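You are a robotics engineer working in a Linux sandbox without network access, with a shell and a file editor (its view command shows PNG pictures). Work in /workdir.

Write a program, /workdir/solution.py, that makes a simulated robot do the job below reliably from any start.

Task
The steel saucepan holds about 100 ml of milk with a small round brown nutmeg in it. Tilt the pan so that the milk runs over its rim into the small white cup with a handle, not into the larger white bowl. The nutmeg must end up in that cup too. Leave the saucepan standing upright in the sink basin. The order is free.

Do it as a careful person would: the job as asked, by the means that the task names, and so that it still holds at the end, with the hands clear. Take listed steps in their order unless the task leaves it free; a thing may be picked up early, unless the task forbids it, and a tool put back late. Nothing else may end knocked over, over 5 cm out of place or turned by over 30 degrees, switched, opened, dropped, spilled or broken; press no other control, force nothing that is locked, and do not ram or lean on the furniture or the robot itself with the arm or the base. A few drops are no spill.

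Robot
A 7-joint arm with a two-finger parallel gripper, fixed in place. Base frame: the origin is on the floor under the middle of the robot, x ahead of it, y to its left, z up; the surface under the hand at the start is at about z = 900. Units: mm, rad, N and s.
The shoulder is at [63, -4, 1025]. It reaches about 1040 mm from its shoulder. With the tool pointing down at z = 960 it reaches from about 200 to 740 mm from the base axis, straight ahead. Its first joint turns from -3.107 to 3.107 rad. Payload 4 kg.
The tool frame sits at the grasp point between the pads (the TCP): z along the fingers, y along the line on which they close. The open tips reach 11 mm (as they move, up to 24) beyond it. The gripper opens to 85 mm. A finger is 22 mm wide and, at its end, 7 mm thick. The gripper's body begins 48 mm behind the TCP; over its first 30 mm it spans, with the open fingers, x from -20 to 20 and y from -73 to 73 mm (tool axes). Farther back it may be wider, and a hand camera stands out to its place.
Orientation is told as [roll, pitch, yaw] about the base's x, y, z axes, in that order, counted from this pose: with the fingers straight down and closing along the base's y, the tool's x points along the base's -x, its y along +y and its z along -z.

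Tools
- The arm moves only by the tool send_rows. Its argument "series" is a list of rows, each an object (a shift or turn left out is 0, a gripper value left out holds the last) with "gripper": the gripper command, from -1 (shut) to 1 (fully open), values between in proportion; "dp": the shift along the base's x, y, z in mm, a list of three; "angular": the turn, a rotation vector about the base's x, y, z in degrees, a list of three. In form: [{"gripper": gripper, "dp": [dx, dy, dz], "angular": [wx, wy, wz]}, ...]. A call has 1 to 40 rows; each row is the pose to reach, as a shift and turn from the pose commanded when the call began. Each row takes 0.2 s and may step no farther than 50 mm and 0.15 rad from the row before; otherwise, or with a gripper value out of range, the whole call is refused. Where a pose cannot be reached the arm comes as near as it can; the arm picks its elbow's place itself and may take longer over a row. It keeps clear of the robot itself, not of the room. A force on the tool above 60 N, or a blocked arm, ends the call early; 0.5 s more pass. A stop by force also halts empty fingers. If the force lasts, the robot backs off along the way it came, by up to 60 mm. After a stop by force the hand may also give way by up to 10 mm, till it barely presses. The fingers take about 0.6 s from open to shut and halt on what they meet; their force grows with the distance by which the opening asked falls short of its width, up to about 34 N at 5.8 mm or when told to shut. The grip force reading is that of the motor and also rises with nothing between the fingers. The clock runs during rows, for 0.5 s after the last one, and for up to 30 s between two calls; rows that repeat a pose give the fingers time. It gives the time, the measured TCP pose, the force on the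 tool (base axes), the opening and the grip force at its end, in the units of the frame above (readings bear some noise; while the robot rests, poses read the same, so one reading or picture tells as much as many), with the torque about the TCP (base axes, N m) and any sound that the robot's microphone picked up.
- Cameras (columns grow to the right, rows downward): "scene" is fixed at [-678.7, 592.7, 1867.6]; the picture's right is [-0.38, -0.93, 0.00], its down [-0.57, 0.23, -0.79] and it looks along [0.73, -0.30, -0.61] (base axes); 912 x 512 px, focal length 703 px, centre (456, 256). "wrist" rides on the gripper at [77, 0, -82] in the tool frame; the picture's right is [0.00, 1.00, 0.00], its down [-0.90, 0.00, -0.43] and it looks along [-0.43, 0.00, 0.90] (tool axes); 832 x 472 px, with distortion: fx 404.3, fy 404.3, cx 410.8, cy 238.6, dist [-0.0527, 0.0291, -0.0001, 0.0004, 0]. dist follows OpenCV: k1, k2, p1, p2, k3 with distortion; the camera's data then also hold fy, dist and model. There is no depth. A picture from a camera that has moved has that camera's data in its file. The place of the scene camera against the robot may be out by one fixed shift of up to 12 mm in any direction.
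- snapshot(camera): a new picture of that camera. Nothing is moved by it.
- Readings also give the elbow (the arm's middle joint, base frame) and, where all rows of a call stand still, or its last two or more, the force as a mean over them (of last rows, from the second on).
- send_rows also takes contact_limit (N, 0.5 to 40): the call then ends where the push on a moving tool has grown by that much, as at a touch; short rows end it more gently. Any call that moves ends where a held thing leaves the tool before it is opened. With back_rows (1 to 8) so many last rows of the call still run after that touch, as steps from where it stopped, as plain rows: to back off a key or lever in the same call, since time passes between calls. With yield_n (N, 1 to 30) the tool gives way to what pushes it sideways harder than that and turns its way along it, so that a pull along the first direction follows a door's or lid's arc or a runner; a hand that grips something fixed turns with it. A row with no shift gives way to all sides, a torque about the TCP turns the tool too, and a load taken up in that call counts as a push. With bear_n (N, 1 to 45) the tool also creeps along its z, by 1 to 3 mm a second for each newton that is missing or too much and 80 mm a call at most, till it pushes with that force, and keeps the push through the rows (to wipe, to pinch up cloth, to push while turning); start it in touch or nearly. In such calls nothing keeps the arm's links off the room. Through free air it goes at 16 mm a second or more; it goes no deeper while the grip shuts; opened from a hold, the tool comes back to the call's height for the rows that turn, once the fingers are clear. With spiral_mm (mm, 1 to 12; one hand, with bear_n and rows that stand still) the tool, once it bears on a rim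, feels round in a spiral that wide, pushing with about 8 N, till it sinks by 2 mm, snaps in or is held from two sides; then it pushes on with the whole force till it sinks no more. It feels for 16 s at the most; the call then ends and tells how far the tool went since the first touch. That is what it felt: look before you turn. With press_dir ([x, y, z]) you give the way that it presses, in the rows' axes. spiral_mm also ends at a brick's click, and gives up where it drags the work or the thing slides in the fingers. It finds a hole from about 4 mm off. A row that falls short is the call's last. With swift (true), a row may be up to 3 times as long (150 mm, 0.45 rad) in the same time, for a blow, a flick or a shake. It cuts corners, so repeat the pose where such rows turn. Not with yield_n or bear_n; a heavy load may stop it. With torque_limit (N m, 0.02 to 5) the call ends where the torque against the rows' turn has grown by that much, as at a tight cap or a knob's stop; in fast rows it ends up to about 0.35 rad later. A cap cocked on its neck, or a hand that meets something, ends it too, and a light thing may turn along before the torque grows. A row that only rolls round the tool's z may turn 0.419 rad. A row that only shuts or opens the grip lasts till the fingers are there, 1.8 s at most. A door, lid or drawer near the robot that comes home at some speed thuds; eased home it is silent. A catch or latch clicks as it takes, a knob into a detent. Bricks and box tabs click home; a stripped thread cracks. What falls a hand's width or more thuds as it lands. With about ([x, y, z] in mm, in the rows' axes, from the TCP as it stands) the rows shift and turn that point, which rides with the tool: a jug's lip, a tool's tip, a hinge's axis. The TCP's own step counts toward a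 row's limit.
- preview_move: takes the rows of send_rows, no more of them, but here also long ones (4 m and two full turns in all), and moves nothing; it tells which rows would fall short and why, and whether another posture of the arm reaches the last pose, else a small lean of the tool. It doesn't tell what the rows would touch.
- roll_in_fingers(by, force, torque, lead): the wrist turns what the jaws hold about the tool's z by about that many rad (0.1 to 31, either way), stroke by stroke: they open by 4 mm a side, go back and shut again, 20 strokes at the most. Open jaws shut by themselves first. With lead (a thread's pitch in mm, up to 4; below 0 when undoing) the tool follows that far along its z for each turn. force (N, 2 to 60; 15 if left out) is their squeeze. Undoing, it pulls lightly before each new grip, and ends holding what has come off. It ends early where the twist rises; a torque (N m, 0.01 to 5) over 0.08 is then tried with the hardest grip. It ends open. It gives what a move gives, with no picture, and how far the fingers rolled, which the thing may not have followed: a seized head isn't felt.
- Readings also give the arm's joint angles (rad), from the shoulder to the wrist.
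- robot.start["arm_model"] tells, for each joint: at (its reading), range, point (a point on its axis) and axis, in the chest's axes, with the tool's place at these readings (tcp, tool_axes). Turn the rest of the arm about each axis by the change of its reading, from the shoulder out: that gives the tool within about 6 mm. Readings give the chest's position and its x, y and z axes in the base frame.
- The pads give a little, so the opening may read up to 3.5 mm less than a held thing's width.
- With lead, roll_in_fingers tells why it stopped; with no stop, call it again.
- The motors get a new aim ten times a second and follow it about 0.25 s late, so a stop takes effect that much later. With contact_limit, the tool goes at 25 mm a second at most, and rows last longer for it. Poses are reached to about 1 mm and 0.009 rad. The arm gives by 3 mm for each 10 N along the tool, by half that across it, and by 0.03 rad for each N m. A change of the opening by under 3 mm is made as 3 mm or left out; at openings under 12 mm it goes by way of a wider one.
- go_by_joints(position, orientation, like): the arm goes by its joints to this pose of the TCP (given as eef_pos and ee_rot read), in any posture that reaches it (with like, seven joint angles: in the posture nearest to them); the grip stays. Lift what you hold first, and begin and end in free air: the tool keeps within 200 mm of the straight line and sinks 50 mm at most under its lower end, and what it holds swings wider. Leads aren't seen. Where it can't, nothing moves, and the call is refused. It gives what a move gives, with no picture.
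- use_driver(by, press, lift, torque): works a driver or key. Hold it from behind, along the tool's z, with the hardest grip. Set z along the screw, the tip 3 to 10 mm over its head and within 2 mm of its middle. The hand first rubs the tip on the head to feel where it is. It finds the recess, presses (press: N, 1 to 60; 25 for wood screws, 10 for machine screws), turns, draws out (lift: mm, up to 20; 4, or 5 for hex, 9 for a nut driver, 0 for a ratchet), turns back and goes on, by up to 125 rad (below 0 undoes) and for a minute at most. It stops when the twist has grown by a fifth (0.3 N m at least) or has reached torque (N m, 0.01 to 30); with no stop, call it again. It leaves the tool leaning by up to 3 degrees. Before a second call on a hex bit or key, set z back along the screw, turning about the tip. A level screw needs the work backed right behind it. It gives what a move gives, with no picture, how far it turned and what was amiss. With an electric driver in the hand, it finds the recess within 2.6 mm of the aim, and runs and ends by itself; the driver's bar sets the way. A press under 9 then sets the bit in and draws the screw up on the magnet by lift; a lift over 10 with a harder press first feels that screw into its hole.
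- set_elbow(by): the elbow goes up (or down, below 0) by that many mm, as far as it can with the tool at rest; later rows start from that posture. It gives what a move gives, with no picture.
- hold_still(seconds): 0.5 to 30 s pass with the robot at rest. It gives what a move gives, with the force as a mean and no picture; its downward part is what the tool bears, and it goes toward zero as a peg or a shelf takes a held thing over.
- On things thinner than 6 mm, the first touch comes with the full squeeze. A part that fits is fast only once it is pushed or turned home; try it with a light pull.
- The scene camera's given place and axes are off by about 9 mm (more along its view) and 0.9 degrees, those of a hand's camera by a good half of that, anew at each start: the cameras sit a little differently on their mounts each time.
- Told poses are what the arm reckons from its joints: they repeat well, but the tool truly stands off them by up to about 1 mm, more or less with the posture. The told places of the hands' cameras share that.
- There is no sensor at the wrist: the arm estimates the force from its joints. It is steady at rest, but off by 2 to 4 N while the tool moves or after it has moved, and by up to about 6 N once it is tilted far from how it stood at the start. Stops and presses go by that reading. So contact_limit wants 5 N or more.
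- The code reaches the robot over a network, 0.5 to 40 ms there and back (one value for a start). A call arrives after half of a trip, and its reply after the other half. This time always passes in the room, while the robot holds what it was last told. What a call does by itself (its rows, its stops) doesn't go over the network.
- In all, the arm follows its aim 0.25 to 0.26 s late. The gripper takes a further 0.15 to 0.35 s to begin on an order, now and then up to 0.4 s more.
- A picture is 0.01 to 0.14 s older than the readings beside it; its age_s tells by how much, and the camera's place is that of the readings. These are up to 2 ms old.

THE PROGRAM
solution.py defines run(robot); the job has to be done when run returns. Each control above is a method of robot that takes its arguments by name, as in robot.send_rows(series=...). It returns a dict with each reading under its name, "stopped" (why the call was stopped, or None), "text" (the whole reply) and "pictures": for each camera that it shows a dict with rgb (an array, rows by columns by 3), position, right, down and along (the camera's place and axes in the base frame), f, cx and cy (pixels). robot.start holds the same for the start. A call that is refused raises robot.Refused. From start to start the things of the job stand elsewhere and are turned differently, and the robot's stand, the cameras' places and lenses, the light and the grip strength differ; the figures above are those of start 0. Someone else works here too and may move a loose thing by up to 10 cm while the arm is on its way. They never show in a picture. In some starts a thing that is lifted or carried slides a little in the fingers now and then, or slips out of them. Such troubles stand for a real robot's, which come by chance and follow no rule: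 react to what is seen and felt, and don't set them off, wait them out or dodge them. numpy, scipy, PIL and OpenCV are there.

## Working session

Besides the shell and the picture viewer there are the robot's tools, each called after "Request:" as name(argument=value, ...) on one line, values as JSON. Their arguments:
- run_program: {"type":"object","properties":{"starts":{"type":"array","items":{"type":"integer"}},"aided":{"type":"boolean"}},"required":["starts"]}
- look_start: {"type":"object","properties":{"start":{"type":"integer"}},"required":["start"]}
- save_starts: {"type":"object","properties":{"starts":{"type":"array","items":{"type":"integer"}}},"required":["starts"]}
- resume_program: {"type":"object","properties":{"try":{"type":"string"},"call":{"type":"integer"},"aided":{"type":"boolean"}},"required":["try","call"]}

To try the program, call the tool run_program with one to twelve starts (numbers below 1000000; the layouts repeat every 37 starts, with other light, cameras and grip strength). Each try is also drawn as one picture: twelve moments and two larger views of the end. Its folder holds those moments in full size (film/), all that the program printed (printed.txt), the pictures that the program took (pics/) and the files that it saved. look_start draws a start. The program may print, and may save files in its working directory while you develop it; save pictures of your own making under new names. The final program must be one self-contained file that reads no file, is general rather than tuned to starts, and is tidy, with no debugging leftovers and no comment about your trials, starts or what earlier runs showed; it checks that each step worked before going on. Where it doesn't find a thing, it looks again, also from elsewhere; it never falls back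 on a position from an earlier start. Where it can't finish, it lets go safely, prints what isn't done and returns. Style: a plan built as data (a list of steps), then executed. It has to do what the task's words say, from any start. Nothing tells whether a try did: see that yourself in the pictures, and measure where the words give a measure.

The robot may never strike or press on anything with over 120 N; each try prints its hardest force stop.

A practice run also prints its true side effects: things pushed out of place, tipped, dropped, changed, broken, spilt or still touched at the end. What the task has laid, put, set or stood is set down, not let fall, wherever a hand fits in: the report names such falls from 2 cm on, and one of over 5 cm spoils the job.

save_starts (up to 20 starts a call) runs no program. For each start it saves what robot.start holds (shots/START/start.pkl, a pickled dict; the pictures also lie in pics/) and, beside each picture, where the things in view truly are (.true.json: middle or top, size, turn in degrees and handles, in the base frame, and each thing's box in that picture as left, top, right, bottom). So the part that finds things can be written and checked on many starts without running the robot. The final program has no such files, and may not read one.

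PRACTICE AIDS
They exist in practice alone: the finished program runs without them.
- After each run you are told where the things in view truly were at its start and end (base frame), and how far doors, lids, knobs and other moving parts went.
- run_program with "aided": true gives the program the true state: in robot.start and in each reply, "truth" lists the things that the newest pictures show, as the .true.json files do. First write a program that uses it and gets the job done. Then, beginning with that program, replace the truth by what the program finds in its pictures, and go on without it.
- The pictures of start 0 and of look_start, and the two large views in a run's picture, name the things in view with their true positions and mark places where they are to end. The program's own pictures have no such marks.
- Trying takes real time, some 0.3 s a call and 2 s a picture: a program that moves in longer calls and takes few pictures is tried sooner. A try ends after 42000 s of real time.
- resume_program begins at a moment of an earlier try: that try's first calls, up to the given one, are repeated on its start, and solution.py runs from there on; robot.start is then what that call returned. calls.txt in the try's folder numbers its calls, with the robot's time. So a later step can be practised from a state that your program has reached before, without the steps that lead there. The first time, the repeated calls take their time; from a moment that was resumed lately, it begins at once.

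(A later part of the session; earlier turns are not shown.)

View /workdir/dev/w1.png

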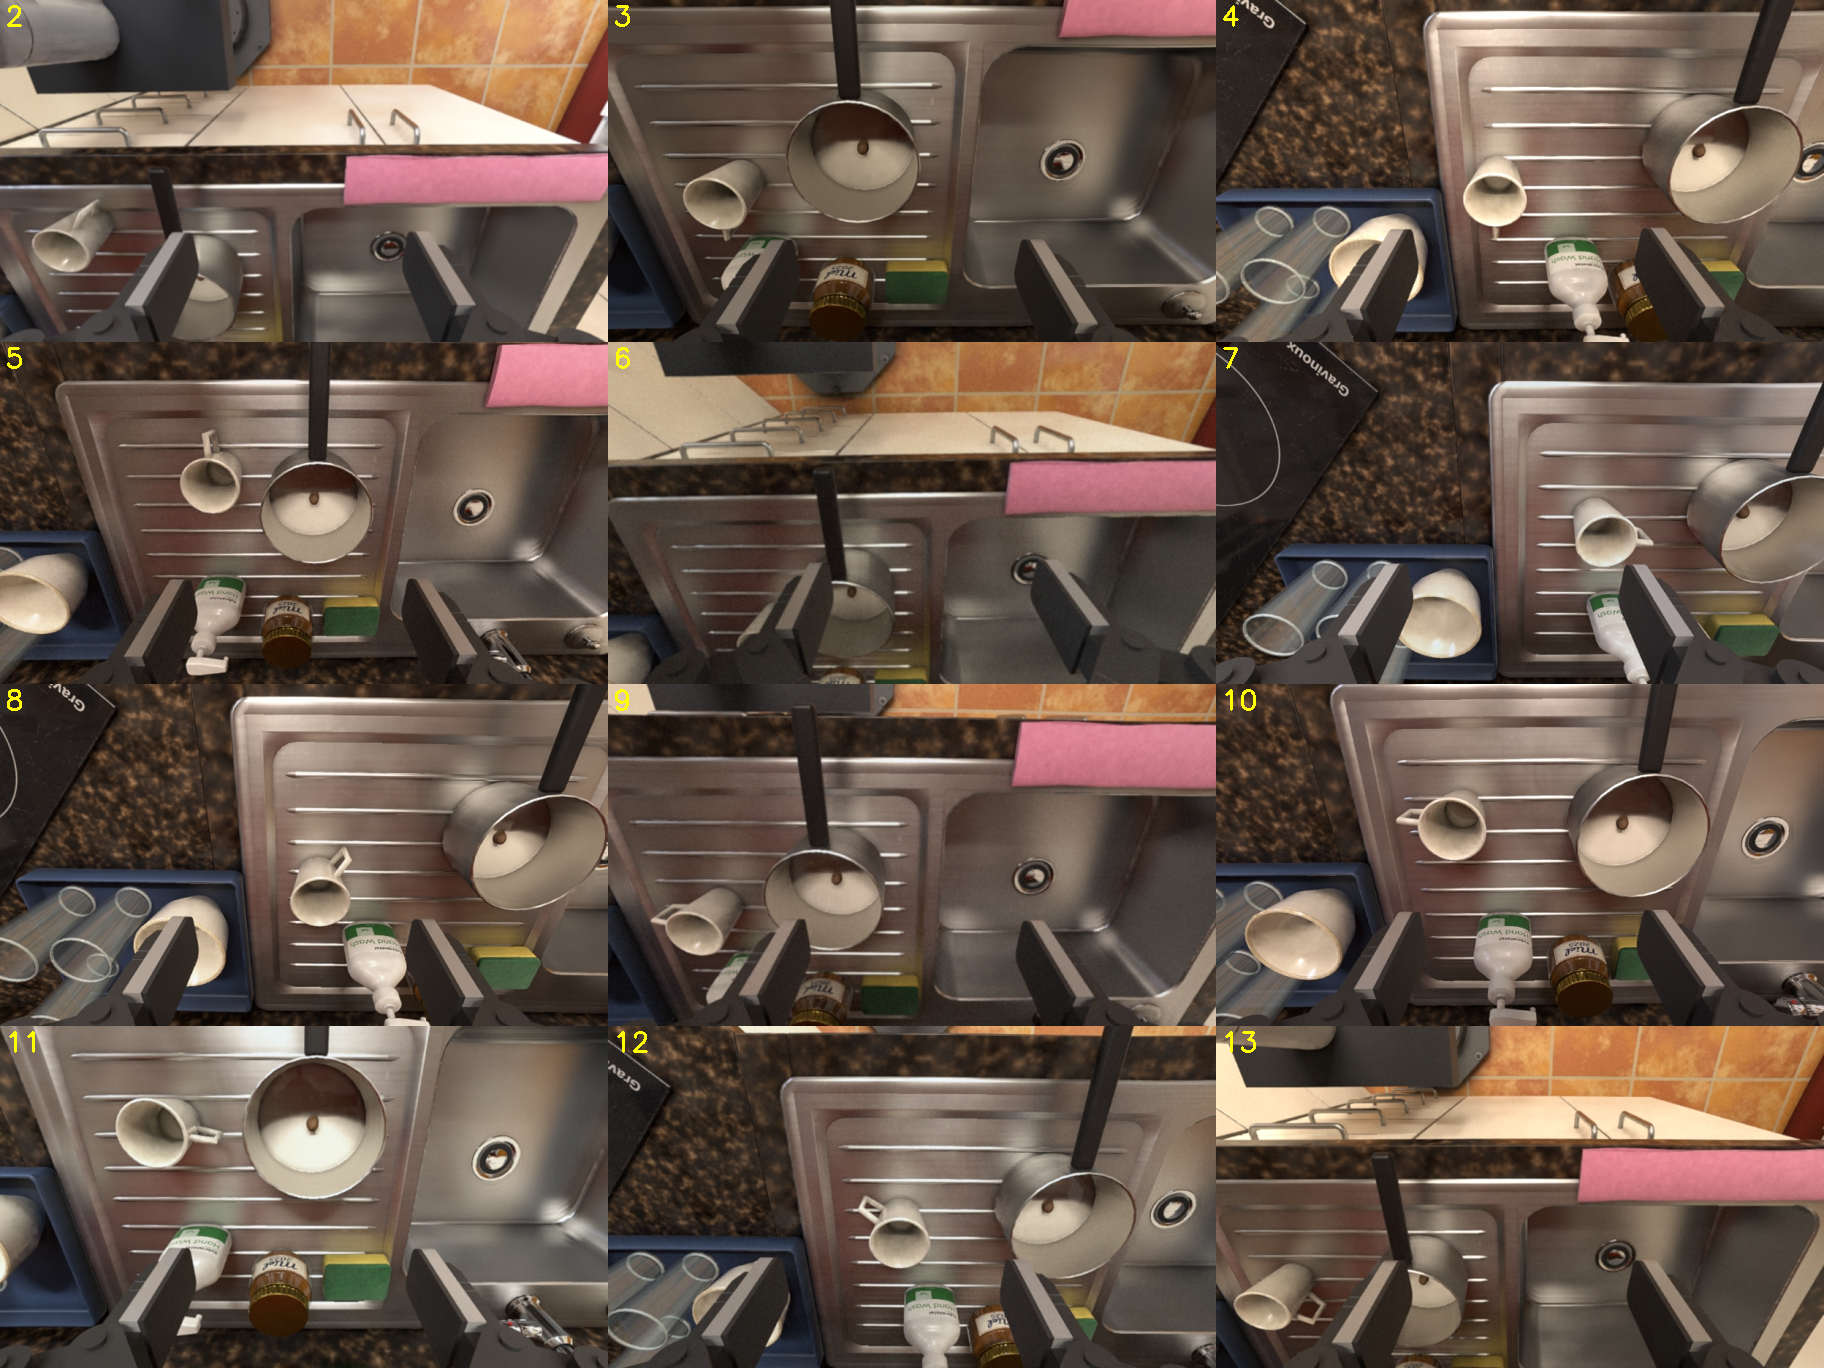

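View /workdir/dev/s1.png

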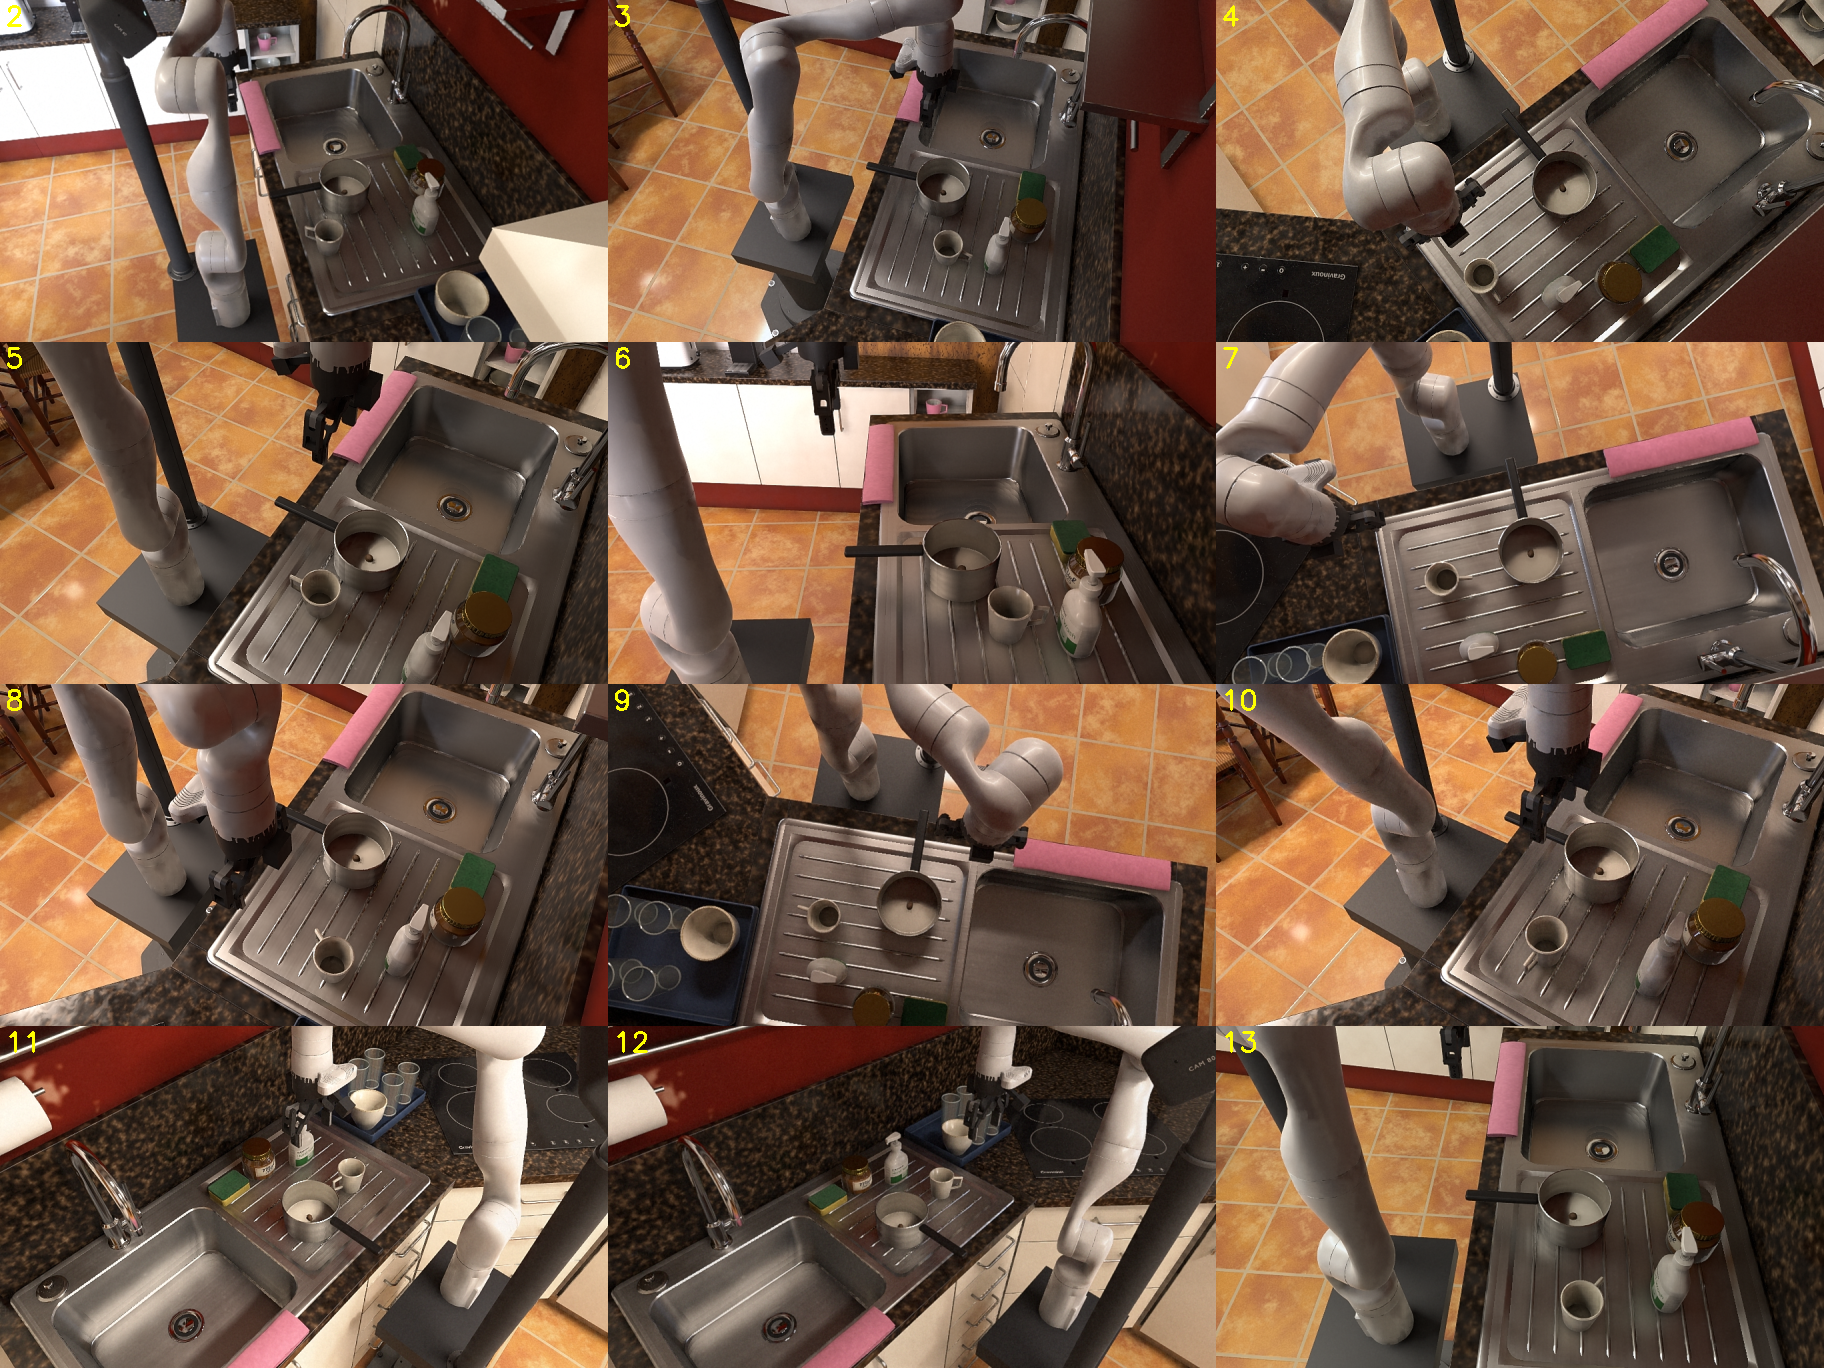

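```bash
cd /workdir; cat > dev/lib.py <<'E'
import json, pickle
import numpy as np
from scipy.spatial.transform import Rotation as Rot
R0=np.diag([-1.,1.,-1.])
def rv(x=0,y=0,z=0): return Rot.from_rotvec(np.radians([x,y,z])).as_matrix()
class A:
    def __init__(s,robot):
        s.r=robot; s.last=robot.start; s.g=1.0; s.n=0; s.log=[]
    @property
    def p(s): return np.array(s.last['eef_pos'],float)
    @property
    def R(s): return Rot.from_euler('xyz',s.last['ee_rot']).as_matrix()@R0
    def note(s,tag,r):
        s.last=r
        print(tag,'t',r['time'],'p',r['eef_pos'],'rot',r['ee_rot'],'F',r['ft_force'],'T',r['wrist_torque'],'w',r['gripper_width'],r['grasp_force'],'q',r['joint angles'],'el',r['elbow'],'STOP' if r['stopped'] else '',r['stopped'] or '',list(r.get('pictures',{})))
        for l in r['text'].split('\n'):
            if 'sound' in l or 'short' in l: print('    ',l)
        return r
    def path(s,poses,tag='',**kw):
        for i in range(0,len(poses),40):
            p0,Q0=s.p,s.R
            rows=[{'gripper':s.g,'dp':(p-p0).tolist(),'angular':Rot.from_matrix(R@Q0.T).as_rotvec(degrees=True).tolist()} for p,R in poses[i:i+40]]
            r=s.note(tag,s.r.send_rows(series=rows,**kw))
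            if r['stopped']: break
        return r
    def move(s,p,R=None,step=30,astep=6,tag='move',**kw):
        p=np.array(p,float); p0,Q0=s.p,s.R
        R=Q0 if R is None else R
        w=Rot.from_matrix(R@Q0.T).as_rotvec()
        n=int(max(1,np.ceil(np.linalg.norm(p-p0)/step),np.ceil(np.degrees(np.linalg.norm(w))/astep)))
        return s.path([(p0+(p-p0)*k/n,Rot.from_rotvec(w*k/n).as_matrix()@Q0) for k in range(1,n+1)],tag,**kw)
    def grip(s,g):
        s.g=g
        return s.note('grip',s.r.send_rows(series=[{'gripper':g}]*3))
    def snap(s,cam='wrist',tag=''):
        r=s.r.snapshot(camera=cam)
        d=dict(r['pictures'][cam]); d['p']=s.p; d['R']=s.R; d['truth']=r.get('truth')
        pickle.dump(d,open(f'snap{s.n:02d}_{cam}.pkl','wb')); s.n+=1
        for t in r.get('truth') or []:
            if t['name'] in('saucepan','nutmeg','cup'): print('     ',s.n-1,tag,{k:v for k,v in t.items() if k!='box'})
        return r
def thing(r,n):
    for t in r['truth']:
        if t['name']==n: return t
E
cat > dev/e1.py <<'E'
def run(robot):
    a=A(robot); print(robot.start.keys()); print([m for m in dir(robot) if not m.startswith('_')])
    pan=np.array(thing(robot.start,'saucepan')['centre'])+[70,0,0]
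    cup=np.array(thing(robot.start,'cup')['centre'])
    r=a.move([pan[0]-40,pan[1],1130],R0); print(r['text']); print(r.keys())
    r=a.snap(); print(r['text'],r.keys())
    a.move([pan[0]-70,pan[1]+130,1060],rv(x=-55)@R0); a.snap()
    a.move([pan[0]-70,pan[1],1130],R0)
    a.move([cup[0],cup[1],1060],R0); a.snap()
    a.move([cup[0],cup[1],1130],R0)
    a.move([pan[0]-90,pan[1],1060],R0); a.snap()
    a.move([pan[0]-90,pan[1],962],R0,step=10); a.snap()
    a.grip(-1); a.snap()
    a.note('hold',robot.hold_still(seconds=1))
    a.move(a.p+[0,0,10],step=2); a.snap()
    a.move(a.p+[0,0,20],step=3); a.snap(); a.snap('scene')
    a.note('hold',robot.hold_still(seconds=3)); a.snap()
    a.move(a.p-[0,0,29],step=3); a.grip(1)
    a.move(a.p+[0,0,100])
E
cat dev/lib.py dev/e1.py > solution.py
```

```text
(no output)
```

Request:
run_program(starts=[0], aided=true)

```text
start 0: the program ran to its end; ended at 31 s after 25 calls; force stops 0; side effects: none; picture: runs/004_start0/film.png
truly, at the start (base frame, mm): saucepan middle [300.0, 230.0, 940.0], turned 180.0 degrees; cup middle [290.0, 15.0, 935.0], turned -104.0 degrees; sink bowl inside top [440.0, 590.0, 732.0], turned -90.0 degrees; nutmeg middle [372.0, 230.0, 913.0], turned -90.0 degrees; soap dispenser pump middle [540.0, 90.0, 1058.0], slid to -0.0 (shut 0.0, open 13.0); lid middle [600.0, 190.0, 984.0], turned -90.0 degrees; soap dispenser middle [540.0, 80.0, 968.0], turned -90.0 degrees; honey jar middle [600.0, 190.0, 944.0], turned -90.0 degrees; sponge middle [600.0, 300.0, 916.0]; tap spout middle [597.0, 590.0, 1174.0], turned to 0.0 degrees (shut 0.0, open 60.0)
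truly, at the end (base frame, mm): saucepan middle [300.0, 231.0, 940.0], turned -180.0 degrees; cup middle [290.0, 15.0, 935.0], turned -104.0 degrees; sink bowl inside top [440.0, 590.0, 732.0], turned -90.0 degrees; nutmeg middle [371.0, 231.0, 913.0], turned -90.0 degrees; soap dispenser pump middle [540.0, 90.0, 1058.0], slid to -0.0 (shut 0.0, open 13.0); soap dispenser middle [540.0, 80.0, 968.0], turned -90.0 degrees; lid middle [600.0, 190.0, 984.0], turned -90.0 degrees; honey jar middle [600.0, 190.0, 944.0], turned -90.0 degrees; sponge middle [600.0, 300.0, 916.0]; cutlery drawer middle [373.0, 16.0, 767.0], slid to 0.0 (shut 0.0, open 343.0); pink cloth middle [202.0, 629.0, 908.0], its own corners [[172.0, 810.0, 903.0], [175.0, 452.0, 903.0], [175.0, 451.0, 909.0], [175.0, 804.0, 909.0]], 60% lying open
truly, parts that move: soap dispenser pump slides from 0 (shut) to 13 (open) mm: -0 at the start, -0 to -0 on the way, -0 at the end; tap spout turns from 0 (shut) to 60 (open) degrees: 0 at the start, 0 to 0 on the way, 0 at the end; cutlery drawer slides from 0 (shut) to 343 (open) mm: 0 at the start, 0 to 0 on the way, 0 at the end; tap lever turns from 0 (shut) to 40 (open) degrees: 0 at the start, 0 to 0 on the way, 0 at the end; hob power key slides from 0 (shut) to 2 (open) mm: -0 at the start, -0 to -0 on the way, -0 at the end; second drawer slides from 0 (shut) to 343 (open) mm: 0 at the start, 0 to 0 on the way, 0 at the end
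, 962.1] rot [-0.002, 0.0, 0.002] F [0.6, 1.4, 1.8] T [-0.33, 0.27, 0.2] w 21.6 33.5 q [1.382, 0.136, 0.656, 2.033, -0.096, 1.005, 2.464] el [77.8, 58.1, 1440.9]   []
move t 19.8 p [279.9, 229.9, 972.2] rot [0.003, 0.007, 0.002] F [-0.1, 0.3, -4.3] T [-0.19, 0.34, 0.03] w 21.6 34.1 q [1.379, 0.12, 0.653, 2.009, -0.093, 1.04, 2.461] el [76.9, 51.9, 1441.9]   []
      6  {'name': 'saucepan', 'centre': [300.0, 230.0, 950.0], 'size': [280.0, 140.0, 80.0], 'yaw': -180.0, 'tilt': 1, 'foot_top_z': [909.0, 992.0]}
      6  {'name': 'cup', 'centre': [290.0, 15.0, 935.0], 'size': [100.0, 68.0, 71.0], 'yaw': -104.0, 'tilt': 0, 'foot_top_z': [900.0, 971.0]}
move t 21.8 p [279.7, 229.2, 992.2] rot [0.0, 0.0, 0.0] F [-1.4, 0.5, -5.1] T [-0.14, 0.19, -0.07] w 21.6 33.5 q [1.391, 0.087, 0.642, 1.97, -0.059, 1.103, 2.419] el [73.9, 38.1, 1444.2]   []
      7  {'name': 'saucepan', 'centre': [299.0, 229.0, 970.0], 'size': [280.0, 140.0, 80.0], 'yaw': -180.0, 'tilt': 0, 'foot_top_z': [930.0, 1010.0]}
      7  {'name': 'cup', 'centre': [290.0, 15.0, 935.0], 'size': [100.0, 68.0, 71.0], 'yaw': -104.0, 'tilt': 0, 'foot_top_z': [900.0, 971.0]}
      8  {'name': 'saucepan', 'centre': [299.0, 229.0, 970.0], 'size': [280.0, 140.0, 80.0], 'yaw': -180.0, 'tilt': 0, 'foot_top_z': [930.0, 1011.0]}
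      8  {'name': 'cup', 'centre': [290.0, 15.0, 935.0], 'size': [100.0, 68.0, 71.0], 'yaw': -104.0, 'tilt': 0, 'foot_top_z': [900.0, 971.0]}
hold t 25.3 p [279.7, 229.3, 992.3] rot [0.002, 0.0, 0.0] F [-1.2, 0.7, -5.4] T [-0.15, 0.22, -0.06] w 21.6 33.3 q [1.391, 0.086, 0.642, 1.97, -0.059, 1.103, 2.419] el [73.9, 38.1, 1444.2]   []
      9  {'name': 'saucepan', 'centre': [300.0, 230.0, 970.0], 'size': [280.0, 140.0, 80.0], 'yaw': -180.0, 'tilt': 0, 'foot_top_z': [930.0, 1011.0]}
      9  {'name': 'cup', 'centre': [290.0, 15.0, 935.0], 'size': [100.0, 68.0, 71.0], 'yaw': -104.0, 'tilt': 0, 'foot_top_z': [900.0, 971.0]}
move t 27.9 p [279.8, 229.0, 963.1] rot [0.002, 0.0, 0.0] F [-1.0, 0.1, -3.7] T [0.01, 0.14, 0.07] w 21.6 33.2 q [1.361, 0.131, 0.634, 2.032, -0.093, 1.005, 2.457] el [79.0, 55.9, 1441.1]   []
grip t 29.6 p [280.5, 229.2, 963.0] rot [0.004, 0.0, 0.0] F [-1.3, 1.3, 0.0] T [-0.32, -0.14, -0.04] w 85.3 0.0 q [1.358, 0.131, 0.632, 2.033, -0.094, 1.002, 2.463] el [79.0, 55.9, 1441.1]   []
move t 30.9 p [280.4, 229.5, 1064.3] rot [0.005, -0.002, 0.0] F [-0.7, 0.2, -0.5] T [-0.15, -0.18, -0.01] w 85.3 0.1 q [1.37, 0.012, 0.585, 1.791, -0.009, 1.335, 2.358] el [68.0, 6.9, 1444.9]   []
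```

```bash
cd /workdir/runs/004_start0; ls . pics; head -c 3800 printed.txt; cd /workdir; cat > dev/mont.py <<'E'
import sys,pickle,cv2,numpy as np,glob
# mont.py out cols width files...
out,cols,w=sys.argv[1],int(sys.argv[2]),int(sys.argv[3])
ims=[]
for f in sys.argv[4:]:
    im=pickle.load(open(f,'rb'))['rgb'][:,:,::-1].copy() if f.endswith('pkl') else cv2.imread(f)
    im=cv2.resize(im,(w,int(w*472/832)),interpolation=cv2.INTER_AREA)
    cv2.putText(im,f.split('/')[-1][:14] if len(set(x.rsplit('/',1)[0] for x in sys.argv[4:]))==1 else f.split('/')[1]+' '+f.split('/')[-1][:8],(5,18),0,0.55,(0,255,255),1); ims.append(im)
while len(ims)%cols: ims.append(ims[0]*0)
cv2.imwrite(out,np.vstack([np.hstack(ims[i:i+cols]) for i in range(0,len(ims),cols)]))
E
python3 dev/mont.py dev/m.png 2 700 runs/004_start0/snap0[0-3]*.pkl runs/004_start0/snap0[78]*.pkl
```

```text
.:
calls.txt
film
film.png
pics
printed.txt
snap00_wrist.pkl
snap01_wrist.pkl
snap02_wrist.pkl
snap03_wrist.pkl
snap04_wrist.pkl
snap05_wrist.pkl
snap06_wrist.pkl
snap07_wrist.pkl
snap08_scene.pkl
snap09_wrist.pkl
solution.py

pics:
000_scene.json
000_scene.png
000_wrist.json
000_wrist.png
002_wrist.json
002_wrist.png
004_wrist.json
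004_wrist.png
008_wrist.json
008_wrist.png
012_wrist.json
012_wrist.png
014_wrist.json
014_wrist.png
016_wrist.json
016_wrist.png
020_wrist.json
020_wrist.png
022_wrist.json
022_wrist.png
023_scene.json
023_scene.png
025_wrist.json
025_wrist.png
dict_keys(['stopped', 'text', 'time', 'eef_pos', 'ee_rot', 'ft_force', 'wrist_torque', 'gripper_width', 'grasp_force', 'joint angles', 'elbow', 'chest position', 'chest axes', 'truth', 'pictures', 'arm_model'])
['Refused', 'start']
move t 1.3 p [329.9, 229.9, 1129.9] rot [0.0, 0.0, 0.0] F [-2.1, 0.1, 1.0] T [-0.07, -0.33, 0.07] w 85.3 0.0 q [0.606, 0.098, -0.108, 1.487, 0.01, 1.555, 2.426] el [96.9, 19.1, 1444.0]   []
time: 1.3
eef_pos: [329.9, 229.9, 1129.9]
ee_rot: [0.0, 0.0, 0.0]
ft_force: [-2.1, 0.1, 1.0]
wrist_torque: [-0.07, -0.33, 0.07]
gripper_width: 85.3
grasp_force: 0.0
joint angles: [0.606, 0.098, -0.108, 1.487, 0.01, 1.555, 2.426]
elbow: [96.9, 19.1, 1444.0]
joints allow a turn about the tool's z of: [5.411, -0.524]
chest position: [0.1, 0.1, 1024.9]
chest axes: [[1.0, 0.0, 0.0], [0.0, 1.0, 0.0], [0.0, 0.0, 1.0]]
dict_keys(['stopped', 'text', 'time', 'eef_pos', 'ee_rot', 'ft_force', 'wrist_torque', 'gripper_width', 'grasp_force', 'joint angles', 'elbow', "joints allow a turn about the tool's z of", 'chest position', 'chest axes', 'truth', 'pictures'])
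      0  {'name': 'saucepan', 'centre': [300.0, 230.0, 940.0], 'size': [280.0, 140.0, 80.0], 'yaw': 180.0, 'tilt': 0, 'foot_top_z': [900.0, 980.0]}
      0  {'name': 'cup', 'centre': [290.0, 15.0, 935.0], 'size': [100.0, 68.0, 71.0], 'yaw': -104.0, 'tilt': 0, 'foot_top_z': [900.0, 971.0]}
      0  {'name': 'nutmeg', 'centre': [372.0, 230.0, 913.0], 'size': [17.0, 23.0, 18.0], 'yaw': -90.0, 'tilt': 0, 'foot_top_z': [904.0, 922.0]}
taken dict_keys(['stopped', 'text', 'taken', 'truth', 'pictures'])
move t 4.5 p [307.2, 328.6, 1079.2] rot [-0.712, -0.009, 0.007] F [-0.4, 1.3, -0.2] T [-0.18, -0.16, 0.22] w 85.3 0.1 q [1.431, 0.75, 0.682, 0.991, 0.058, 2.051, 2.386] el [107.1, 286.0, 1330.0]   []
     out of reach, approached as far as the arm can: row 8 (row 8: joint 6 at its end (1 is at the shoulder); short by 8.0 mm and 0.052 rad)
      1  {'name': 'saucepan', 'centre': [300.0, 230.0, 940.0], 'size': [280.0, 140.0, 80.0], 'yaw': 180.0, 'tilt': 0, 'foot_top_z': [900.0, 980.0]}
      1  {'name': 'cup', 'centre': [290.0, 15.0, 935.0], 'size': [100.0, 68.0, 71.0], 'yaw': -104.0, 'tilt': 0, 'foot_top_z': [900.0, 971.0]}
      1  {'name': 'nutmeg', 'centre': [372.0, 230.0, 913.0], 'size': [17.0, 23.0, 18.0], 'yaw': -90.0, 'tilt': 0, 'foot_top_z': [904.0, 922.0]}
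move t 6.5 p [299.4, 230.0, 1129.9] rot [0.0, 0.003, 0.005] F [-1.1, 0.8, 0.0] T [-0.16, -0.18, -0.01] w 85.3 0.0 q [1.408, 0.033, 0.682, 1.562, -0.023, 1.557, 2.423] el [69.9, 17.0, 1445.0]   []
move t 8.6 p [290.1, 14.2, 1060.2] rot [0.005, 0.002, -0.003] F [-0.8, 1.0, 1.5] T [-0.14, -0.11, 0.15] w 85.3 0.0 q [1.309, -0.393, 0.855, 1.995, 0.29, 1.417, 2.599] el [27.0, -153.0, 1415.0]   []
      2  {'name': 'saucepan', 'centre': [300.0, 230.0, 940.0], 'size': [280.0, 140.0, 80.0], 'yaw': 180.0, 'tilt': 0, 'foot_top_z': [900.0, 980.0]}
      2  {'name': 'cup', 'centre': [290.0, 15.0, 935.0], 'size': [100.0, 68.0, 71.0], 'yaw': -104.0, 'tilt': 0, 'foot_top_z': [900.0, 971.0]}
      2  {'name': 'nutmeg', 'centre': [372.0, 230.0, 913.0], 'size': [17.0, 23.0, 18.0], 'yaw': -90.0, 'tilt': 0, 'foot_top_z': [904.0, 922.0]}
move t 9.8 p [290.5, 15.6, 1130.0] rot [-0.005, -0.001, -0.003] F [-0.8, 0.1, -0.2] T [-0.04, -0.33, 0.06] w 85.3 0.0 q [1.297, -0.386, 0.773, 1.784, 0.271, 1.641, 2.595] el [25.0, -151.1, 1415.9]   []
move t 12.0 p [279.6, 230.5, 1059.7] rot [-0.002, -0.002, 0.002] F [-0.2, 0.4, 1.2] T [0.02, 0.01, 0.02] w 85.3 0.1 q [1.395, 0.017, 0.604, 1.801, -0.007, 1.325, 2.354] el [68.1, 10.2, 1445.0]   []
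      3  {'name': 'saucepan', 'centre': [300.0, 230.0, 940.0], 'size': [280.0, 140.0, 80.0], 'yaw': 180.0, 'tilt': 0, 'foot_top_z': [900.0, 980.0]}
      3  {'name': 'cup', 'centre': [290.0, 15.0, 935.0], 'size': [10
```

View /workdir/dev/m.png

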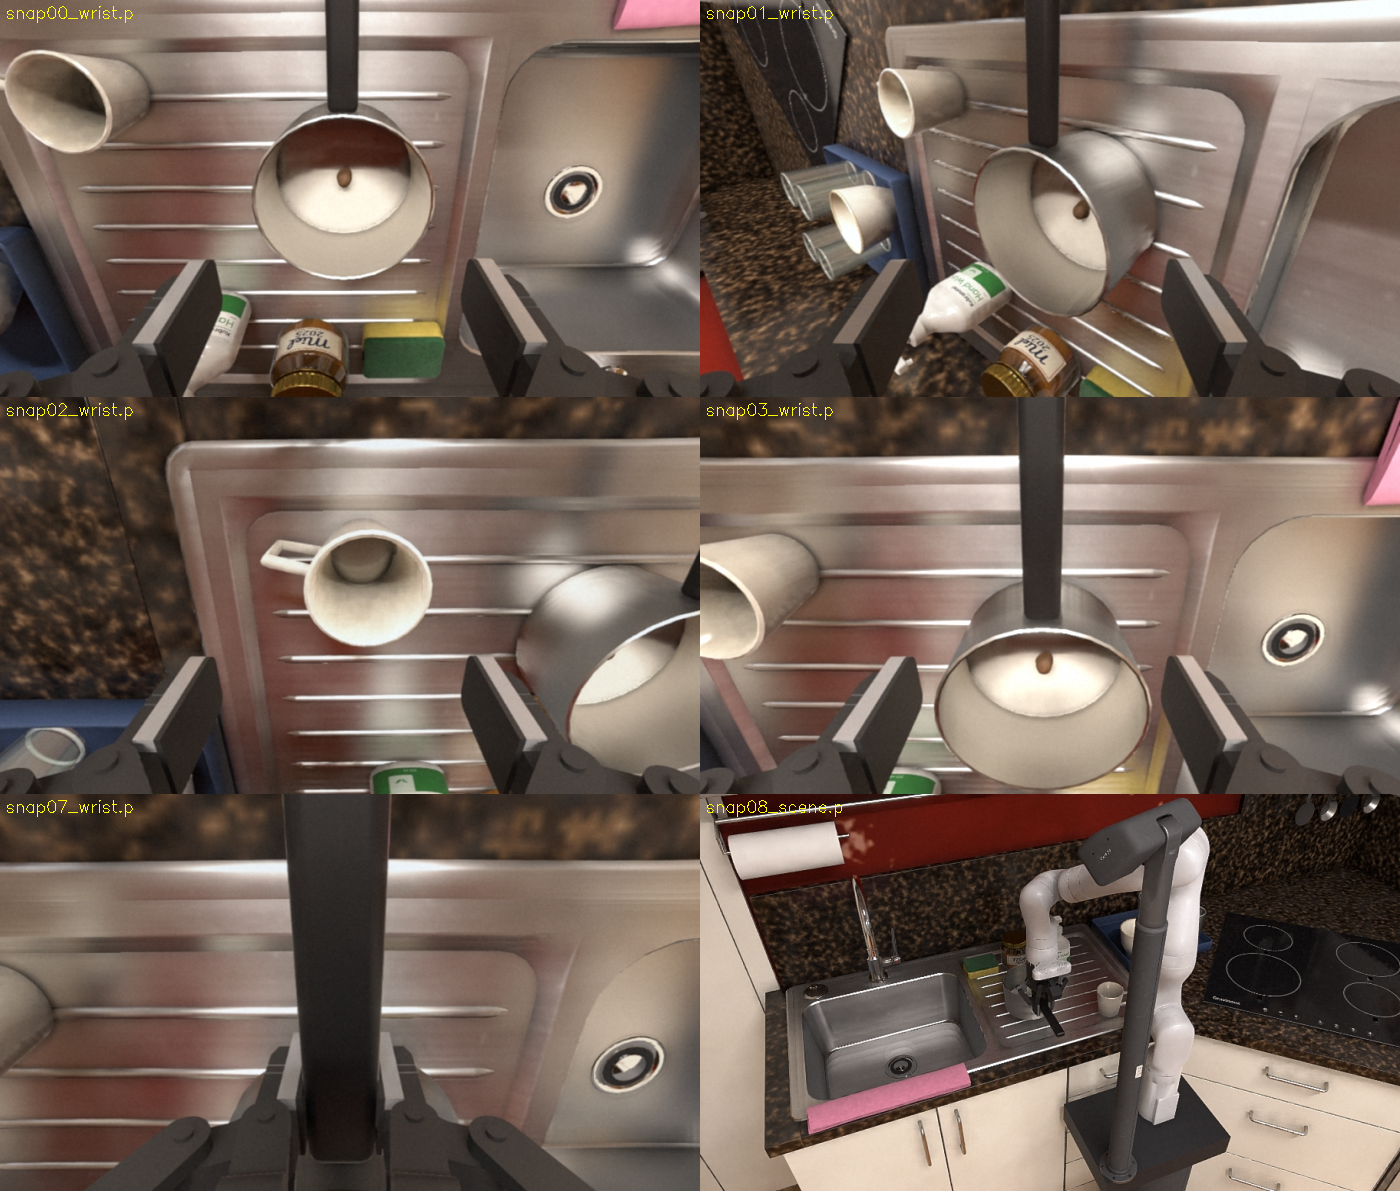

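```bash
cd /workdir; python3 - <<'E'
s=open('dev/lib.py').read()
s=s.replace("""print(tag,'t',r['time'],'p',r['eef_pos'],'rot',r['ee_rot'],'F',r['ft_force'],'T',r['wrist_torque'],'w',r['gripper_width'],r['grasp_force'],'q',r['joint angles'],'el',r['elbow'],'STOP' if r['stopped'] else '',r['stopped'] or '',list(r.get('pictures',{})))""",
"""print(tag,r['time'],np.round(r['eef_pos']).astype(int),'F',r['ft_force'],'w',r['gripper_width'],r['grasp_force'],'q',np.round(r['joint angles'],2),r['stopped'] or '')""")
s=s.replace("""print('     ',s.n-1,tag,{k:v for k,v in t.items() if k!='box'})""","""print('     ',s.n-1,tag,t['name'],t['centre'],t['yaw'],t['tilt'],{k:v for k,v in t.items() if k not in('box','name','centre','yaw','tilt','size','foot_top_z')})""")
s+='''
def tool_in_pan(lean):
    f=np.radians(lean)
    return np.array([[np.cos(f),0,np.sin(f)],[0,-1,0],[np.sin(f),0,-np.cos(f)]]).T
def pour_pose(cup,az,lam,th,back,up,tp,tR):
    u=np.array([np.cos(np.radians(az)),np.sin(np.radians(az)),0]); k=np.cross([0,0,1],u)
    Rp=Rot.from_rotvec(k*np.radians(th)).as_matrix()@rv(z=az-lam)
    lip=70*np.array([np.cos(np.radians(lam)),np.sin(np.radians(lam)),0])
    c=np.array(cup)-u*back+[0,0,up]-Rp@lip
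    return c+Rp@tp,Rp@tR
'''
open('dev/lib.py','w').write(s)
E
cat > dev/e2.py <<'E'
def run(robot):
    a=A(robot)
    pan=np.array(thing(robot.start,'saucepan')['centre'])+[70,0,40]
    sink=np.array([pan[0]+70,pan[1]+360,732])
    t=None
    a.move([pan[0],pan[1]-100,1180],R0); r=a.snap()
    t=thing(r,'cup'); y=np.radians(t['yaw']); cup=np.array([t['centre'][0]-15.5*np.cos(y),t['centre'][1]-15.5*np.sin(y),971])
    tR=tool_in_pan(18); tp=np.array([-90,0,-18.])
    r=robot.go_by_joints(position=[pan[0]-30,pan[1]-100,1160],orientation=Rot.from_matrix(tR@R0).as_euler('xyz').tolist(),like=[-0.2,0,0,1.6,0,1.3,0]); a.note('gbj',r); a.snap()
    a.move(pan+tp+[0,0,90],tR); a.snap()
    a.move(pan+tp,tR,step=10); a.snap()
    a.grip(-1); a.snap()
    a.move(a.p+[0,0,10],step=2)
    a.move(a.p+[0,0,80],step=8); a.snap()
    az,lam=-80,-60
    P=lambda th,b,u:pour_pose(cup,az,lam,th,b,u,tp,tR)
    a.move(*P(20,60,90),step=12,astep=3); a.snap()
    a.move(*P(50,22,24),step=8,astep=2); a.snap(); a.snap('scene')
    for lo in (50,60,70,80,90,100):
        a.path([P(th,np.interp(th,[50,70,90],[18,16,16]),np.interp(th,[50,70,90],[22,13,8])) for th in np.arange(lo+1,lo+10.1,1)],'pour%d'%lo); a.snap(); 
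        if lo in(60,70,100): a.snap('scene')
    a.path([P(th,20,np.interp(th,[0,50,110],[100,40,12])) for th in np.arange(106,-1,-4)],'back'); a.snap()
    Rs=rv(z=70); c=sink+Rs@[60,0,0]+[-20,0,0]
    a.move(np.array([pan[0]+30,pan[1]+100,1080])+rv(z=30)@tp,rv(z=30)@tR,step=20,astep=4); a.snap()
    a.move(np.array([c[0],c[1],1010])+Rs@tp,Rs@tR,step=20,astep=4); a.snap()
    a.move(c+[0,0,100]+Rs@tp,Rs@tR,step=15); a.snap()
    a.move(a.p-[0,0,35],step=2,contact_limit=6); a.snap()
    a.grip(0.3); a.move(a.p-Rs@tR[:,2]*60); a.grip(1); a.snap()
    a.move([a.p[0]-40,a.p[1]-40,1000]); a.move([cup[0]-30,cup[1]+100,1150],tR); a.move([cup[0]-35,cup[1],1080],tR);a.snap()
E
cat dev/lib.py dev/e2.py > solution.py
```

```text
(no output)
```

Request:
run_program(starts=[0], aided=true)

```text
start 0: the program ran to its end; ended at 75 s after 51 calls; force stops 0; side effects: spilled 105 ml or g; something was spilt; picture: runs/005_start0/film.png
truly, at the start (base frame, mm): saucepan middle [300.0, 230.0, 940.0], turned 180.0 degrees; cup middle [290.0, 15.0, 935.0], turned -104.0 degrees; sink bowl inside top [440.0, 590.0, 732.0], turned -90.0 degrees; nutmeg middle [372.0, 230.0, 913.0], turned -90.0 degrees; soap dispenser pump middle [540.0, 90.0, 1058.0], slid to -0.0 (shut 0.0, open 13.0); lid middle [600.0, 190.0, 984.0], turned -90.0 degrees; soap dispenser middle [540.0, 80.0, 968.0], turned -90.0 degrees; honey jar middle [600.0, 190.0, 944.0], turned -90.0 degrees; sponge middle [600.0, 300.0, 916.0]; tap spout middle [597.0, 590.0, 1174.0], turned to 0.0 degrees (shut 0.0, open 60.0)
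truly, at the end (base frame, mm): saucepan middle [417.0, 581.0, 772.0], turned -110.0 degrees; cup middle [290.0, 15.0, 935.0], turned -104.0 degrees; nutmeg middle [305.0, 69.0, 906.0], turned -108.0 degrees; soap dispenser pump middle [540.0, 90.0, 1058.0], slid to -0.0 (shut 0.0, open 13.0); soap dispenser middle [540.0, 80.0, 968.0], turned -90.0 degrees; cutlery drawer middle [373.0, 16.0, 767.0], slid to 0.0 (shut 0.0, open 343.0); lid middle [600.0, 190.0, 984.0], turned -90.0 degrees; glass middle [485.0, -270.0, 964.0], turned -90.0 degrees; honey jar middle [600.0, 190.0, 944.0], turned -90.0 degrees; draining tray middle [560.0, -255.0, 917.0], turned -90.0 degrees
truly, parts that move: soap dispenser pump slides from 0 (shut) to 13 (open) mm: -0 at the start, -0 to -0 on the way, -0 at the end; tap spout turns from 0 (shut) to 60 (open) degrees: 0 at the start, 0 to 0 on the way, 0 at the end; cutlery drawer slides from 0 (shut) to 343 (open) mm: 0 at the start, 0 to 0 on the way, 0 at the end; second drawer slides from 0 (shut) to 343 (open) mm: 0 at the start, 0 to 0 on the way, 0 at the end; hob power key slides from 0 (shut) to 2 (open) mm: -0 at the start, -0 to -0 on the way, -0 at the end; tap lever turns from 0 (shut) to 40 (open) degrees: 0 at the start, 0 to 0 on the way, 0 at the end; paper roll turns from 0 (shut) to 360 (open) degrees: 0 at the start, 0 to 0 on the way, 0 at the end; left sink door turns from 0 (shut) to 100 (open) degrees: 0 at the start, 0 to 0 on the way, 0 at the end
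 {}
      17  saucepan [221.0, 37.0, 1098.0] -130.0 121 {}
      17  cup [290.0, 15.0, 935.0] -104.0 0 {}
      17  nutmeg [305.0, 69.0, 906.0] -108.0 112 {}
back 49.4 [ 194  150 1055] F [0.5, -0.1, -2.7] w 22.1 33.4 q [-0.03 -0.53 -0.69  2.1  -0.12  1.26 -0.96] 
      18  saucepan [201.0, 148.0, 1029.0] 161.0 32 {}
      18  cup [290.0, 15.0, 935.0] -104.0 0 {}
      18  nutmeg [305.0, 69.0, 906.0] -108.0 112 {}
move 52.5 [ 321  285 1061] F [-0.3, 0.1, -2.7] w 22.1 33.5 q [ 0.06  0.02 -0.87  1.85  0.16  1.   -0.46] 
      19  saucepan [329.0, 289.0, 1035.0] -150.0 30 {}
      19  cup [290.0, 15.0, 935.0] -104.0 0 {}
      19  nutmeg [305.0, 69.0, 906.0] -108.0 112 {}
move 56.3 [410 562 992] F [-0.1, 1.2, -2.9] w 22.1 33.4 q [ 0.6   0.81 -0.86  1.1   0.64  1.14 -0.15] 
      20  saucepan [414.0, 570.0, 966.0] -110.0 30 {}
      20  cup [290.0, 15.0, 935.0] -104.0 0 {}
      20  nutmeg [305.0, 69.0, 906.0] -108.0 112 {}
move 59.2 [410 562 813] F [0.2, -2.1, 2.0] w 21.6 34.4 q [ 0.62  1.   -0.72  1.33  0.78  0.77 -0.28] 
      21  saucepan [416.0, 578.0, 789.0] -110.0 7 {}
      21  cup [290.0, 15.0, 935.0] -104.0 0 {}
      21  nutmeg [305.0, 69.0, 906.0] -108.0 112 {}
move 62.5 [410 562 795] F [0.3, 0.5, 1.2] w 21.6 33.6 q [ 0.63  1.01 -0.69  1.36  0.8   0.71 -0.3 ] stopped in row 14: the force on the tool changed by as much as was asked; the commanded pose now lies on the row's line, as far along as the tool got
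      22  saucepan [417.0, 581.0, 772.0] -110.0 0 {}
      22  cup [290.0, 15.0, 935.0] -104.0 0 {}
      22  nutmeg [305.0, 69.0, 906.0] -108.0 112 {}
grip 64.2 [410 562 795] F [0.4, 0.8, 1.7] w 54.9 0.1 q [ 0.63  1.01 -0.69  1.35  0.8   0.71 -0.3 ] 
move 65.4 [403 544 852] F [0.6, 1.8, 0.8] w 54.9 0.0 q [ 0.58  0.9  -0.74  1.4   0.74  0.78 -0.27] 
grip 66.9 [403 544 852] F [0.5, 1.7, 1.0] w 84.8 0.1 q [ 0.58  0.9  -0.74  1.4   0.74  0.78 -0.27] 
      23  saucepan [417.0, 581.0, 772.0] -110.0 0 {}
      23  cup [290.0, 15.0, 935.0] -104.0 0 {}
      23  nutmeg [305.0, 69.0, 906.0] -108.0 112 {}
move 69.4 [364 504 999] F [0.0, 0.3, 1.8] w 84.8 0.0 q [ 0.49  0.65 -0.9   1.39  0.57  1.03 -0.2 ] 
move 72.7 [ 263  130 1150] F [0.5, 0.8, 2.4] w 84.8 0.1 q [-0.06 -0.43 -0.47  1.83 -0.07  1.41 -0.4 ] 
move 75.0 [ 260   30 1080] F [-0.3, 0.5, 2.0] w 84.8 0.0 q [-0.   -0.51 -0.11  2.13 -0.02  1.21 -0.1 ] 
      24  saucepan [417.0, 581.0, 772.0] -110.0 0 {}
      24  cup [290.0, 15.0, 935.0] -104.0 0 {}
      24  nutmeg [305.0, 69.0, 906.0] -108.0 112 {}
```

```bash
cd /workdir; grep -v -e ' cup ' -e nutmeg runs/005_start0/printed.txt | head -34 | cut -c1-150; python3 dev/mont.py dev/m.png 3 560 runs/005_start0/snap0[1-8]*.pkl runs/005_start0/snap12*.pkl
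```

```text
move 1.7 [ 370  130 1180] F [-2.5, 1.2, 1.0] w 85.3 0.0 q [ 0.39  0.06  0.    1.37 -0.    1.71  2.75] 
      0  saucepan [300.0, 230.0, 940.0] 180.0 0 {}
gbj 11.6 [ 340  130 1160] F [-0.7, -0.2, 1.6] w 85.3 0.1 q [ 0.   -0.23 -0.43  1.71  0.04  1.35 -0.44] 
      1  saucepan [300.0, 230.0, 940.0] 180.0 0 {}
move 13.4 [ 280  229 1051] F [-0.3, -1.0, 2.5] w 85.3 0.0 q [ 0.05 -0.12 -0.89  1.96  0.19  1.08 -1.02] 
      2  saucepan [300.0, 230.0, 940.0] 180.0 0 {}
move 15.7 [280 231 962] F [-0.2, 0.0, 2.1] w 85.3 0.0 q [ 0.13  0.08 -0.98  2.17  0.48  0.83 -1.41] 
      3  saucepan [300.0, 230.0, 940.0] 180.0 0 {}
grip 17.5 [280 230 962] F [-0.3, 0.7, 2.2] w 21.6 33.6 q [ 0.13  0.08 -0.98  2.17  0.48  0.83 -1.41] 
      4  saucepan [300.0, 230.0, 940.0] 180.0 0 {}
move 19.0 [280 230 973] F [-0.5, -0.5, -4.7] w 21.6 34.0 q [ 0.1   0.05 -0.98  2.14  0.42  0.86 -1.34] 
move 21.6 [ 280  231 1053] F [-1.6, 0.0, -3.8] w 21.6 33.3 q [ 0.07 -0.12 -0.87  1.96  0.18  1.08 -1.02] 
      5  saucepan [300.0, 231.0, 1030.0] 180.0 0 {}
move 24.3 [ 187  189 1083] F [-0.7, 0.9, -3.9] w 22.1 33.4 q [ 0.16 -0.54 -0.42  2.09 -0.29  1.23 -0.9 ] 
      6  saucepan [194.0, 194.0, 1057.0] 173.0 43 {}
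move 28.0 [ 197  124 1070] F [1.2, 0.8, -2.4] w 22.1 33.7 q [ 0.42 -0.61  0.53  2.37 -0.48  1.2  -0.28] 
      7  saucepan [202.0, 142.0, 1050.0] -162.0 68 {}
      8  saucepan [202.0, 142.0, 1051.0] -162.0 68 {}
pour50 30.6 [ 201  105 1080] F [0.2, 0.3, -2.1] w 22.1 33.8 q [ 0.55 -0.6   0.87  2.38 -0.49  1.27 -0.11] 
      9  saucepan [205.0, 126.0, 1063.0] -154.0 77 {}
pour60 33.1 [ 205   88 1086] F [2.4, 1.1, -2.4] w 22.1 33.4 q [ 0.73 -0.62  1.21  2.39 -0.49  1.31  0.  ] 
      10  saucepan [208.0, 112.0, 1073.0] -146.0 86 {}
      11  saucepan [209.0, 112.0, 1073.0] -146.0 86 {}
pour70 35.7 [ 208   69 1091] F [1.8, 1.6, -2.8] w 22.1 34.2 q [ 0.92 -0.73  1.5   2.38 -0.46  1.32  0.04] 
      12  saucepan [212.0, 95.0, 1082.0] -141.0 95 {}
      13  saucepan [212.0, 95.0, 1082.0] -141.0 95 {}
pour80 38.3 [ 210   50 1094] F [0.8, 1.6, -2.1] w 22.1 33.3 q [ 1.04 -0.87  1.69  2.36 -0.44  1.34  0.03] 
      14  saucepan [214.0, 76.0, 1089.0] -136.0 104 {}
pour90 40.9 [ 215   31 1095] F [1.9, 0.2, -2.5] w 22.1 33.6 q [ 1.12 -1.02  1.83  2.34 -0.42  1.35  0.02] 
      15  saucepan [218.0, 58.0, 1095.0] -133.0 113 {}
pour100 43.4 [ 218   10 1094] F [3.3, 1.5, -2.3] w 22.1 33.6 q [ 1.18 -1.16  1.96  2.31 -0.41  1.38  0.03] 
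      16  saucepan [221.0, 37.0, 1098.0] -130.0 121 {}
      17  saucepan [221.0, 37.0, 1098.0] -130.0 121 {}
back 49.4 [ 194  150 1055] F [0.5, -0.1, -2.7] w 22.1 33.4 q [-0.03 -0.53 -0.69  2.1  -0.12  1.26 -0.96] 
```

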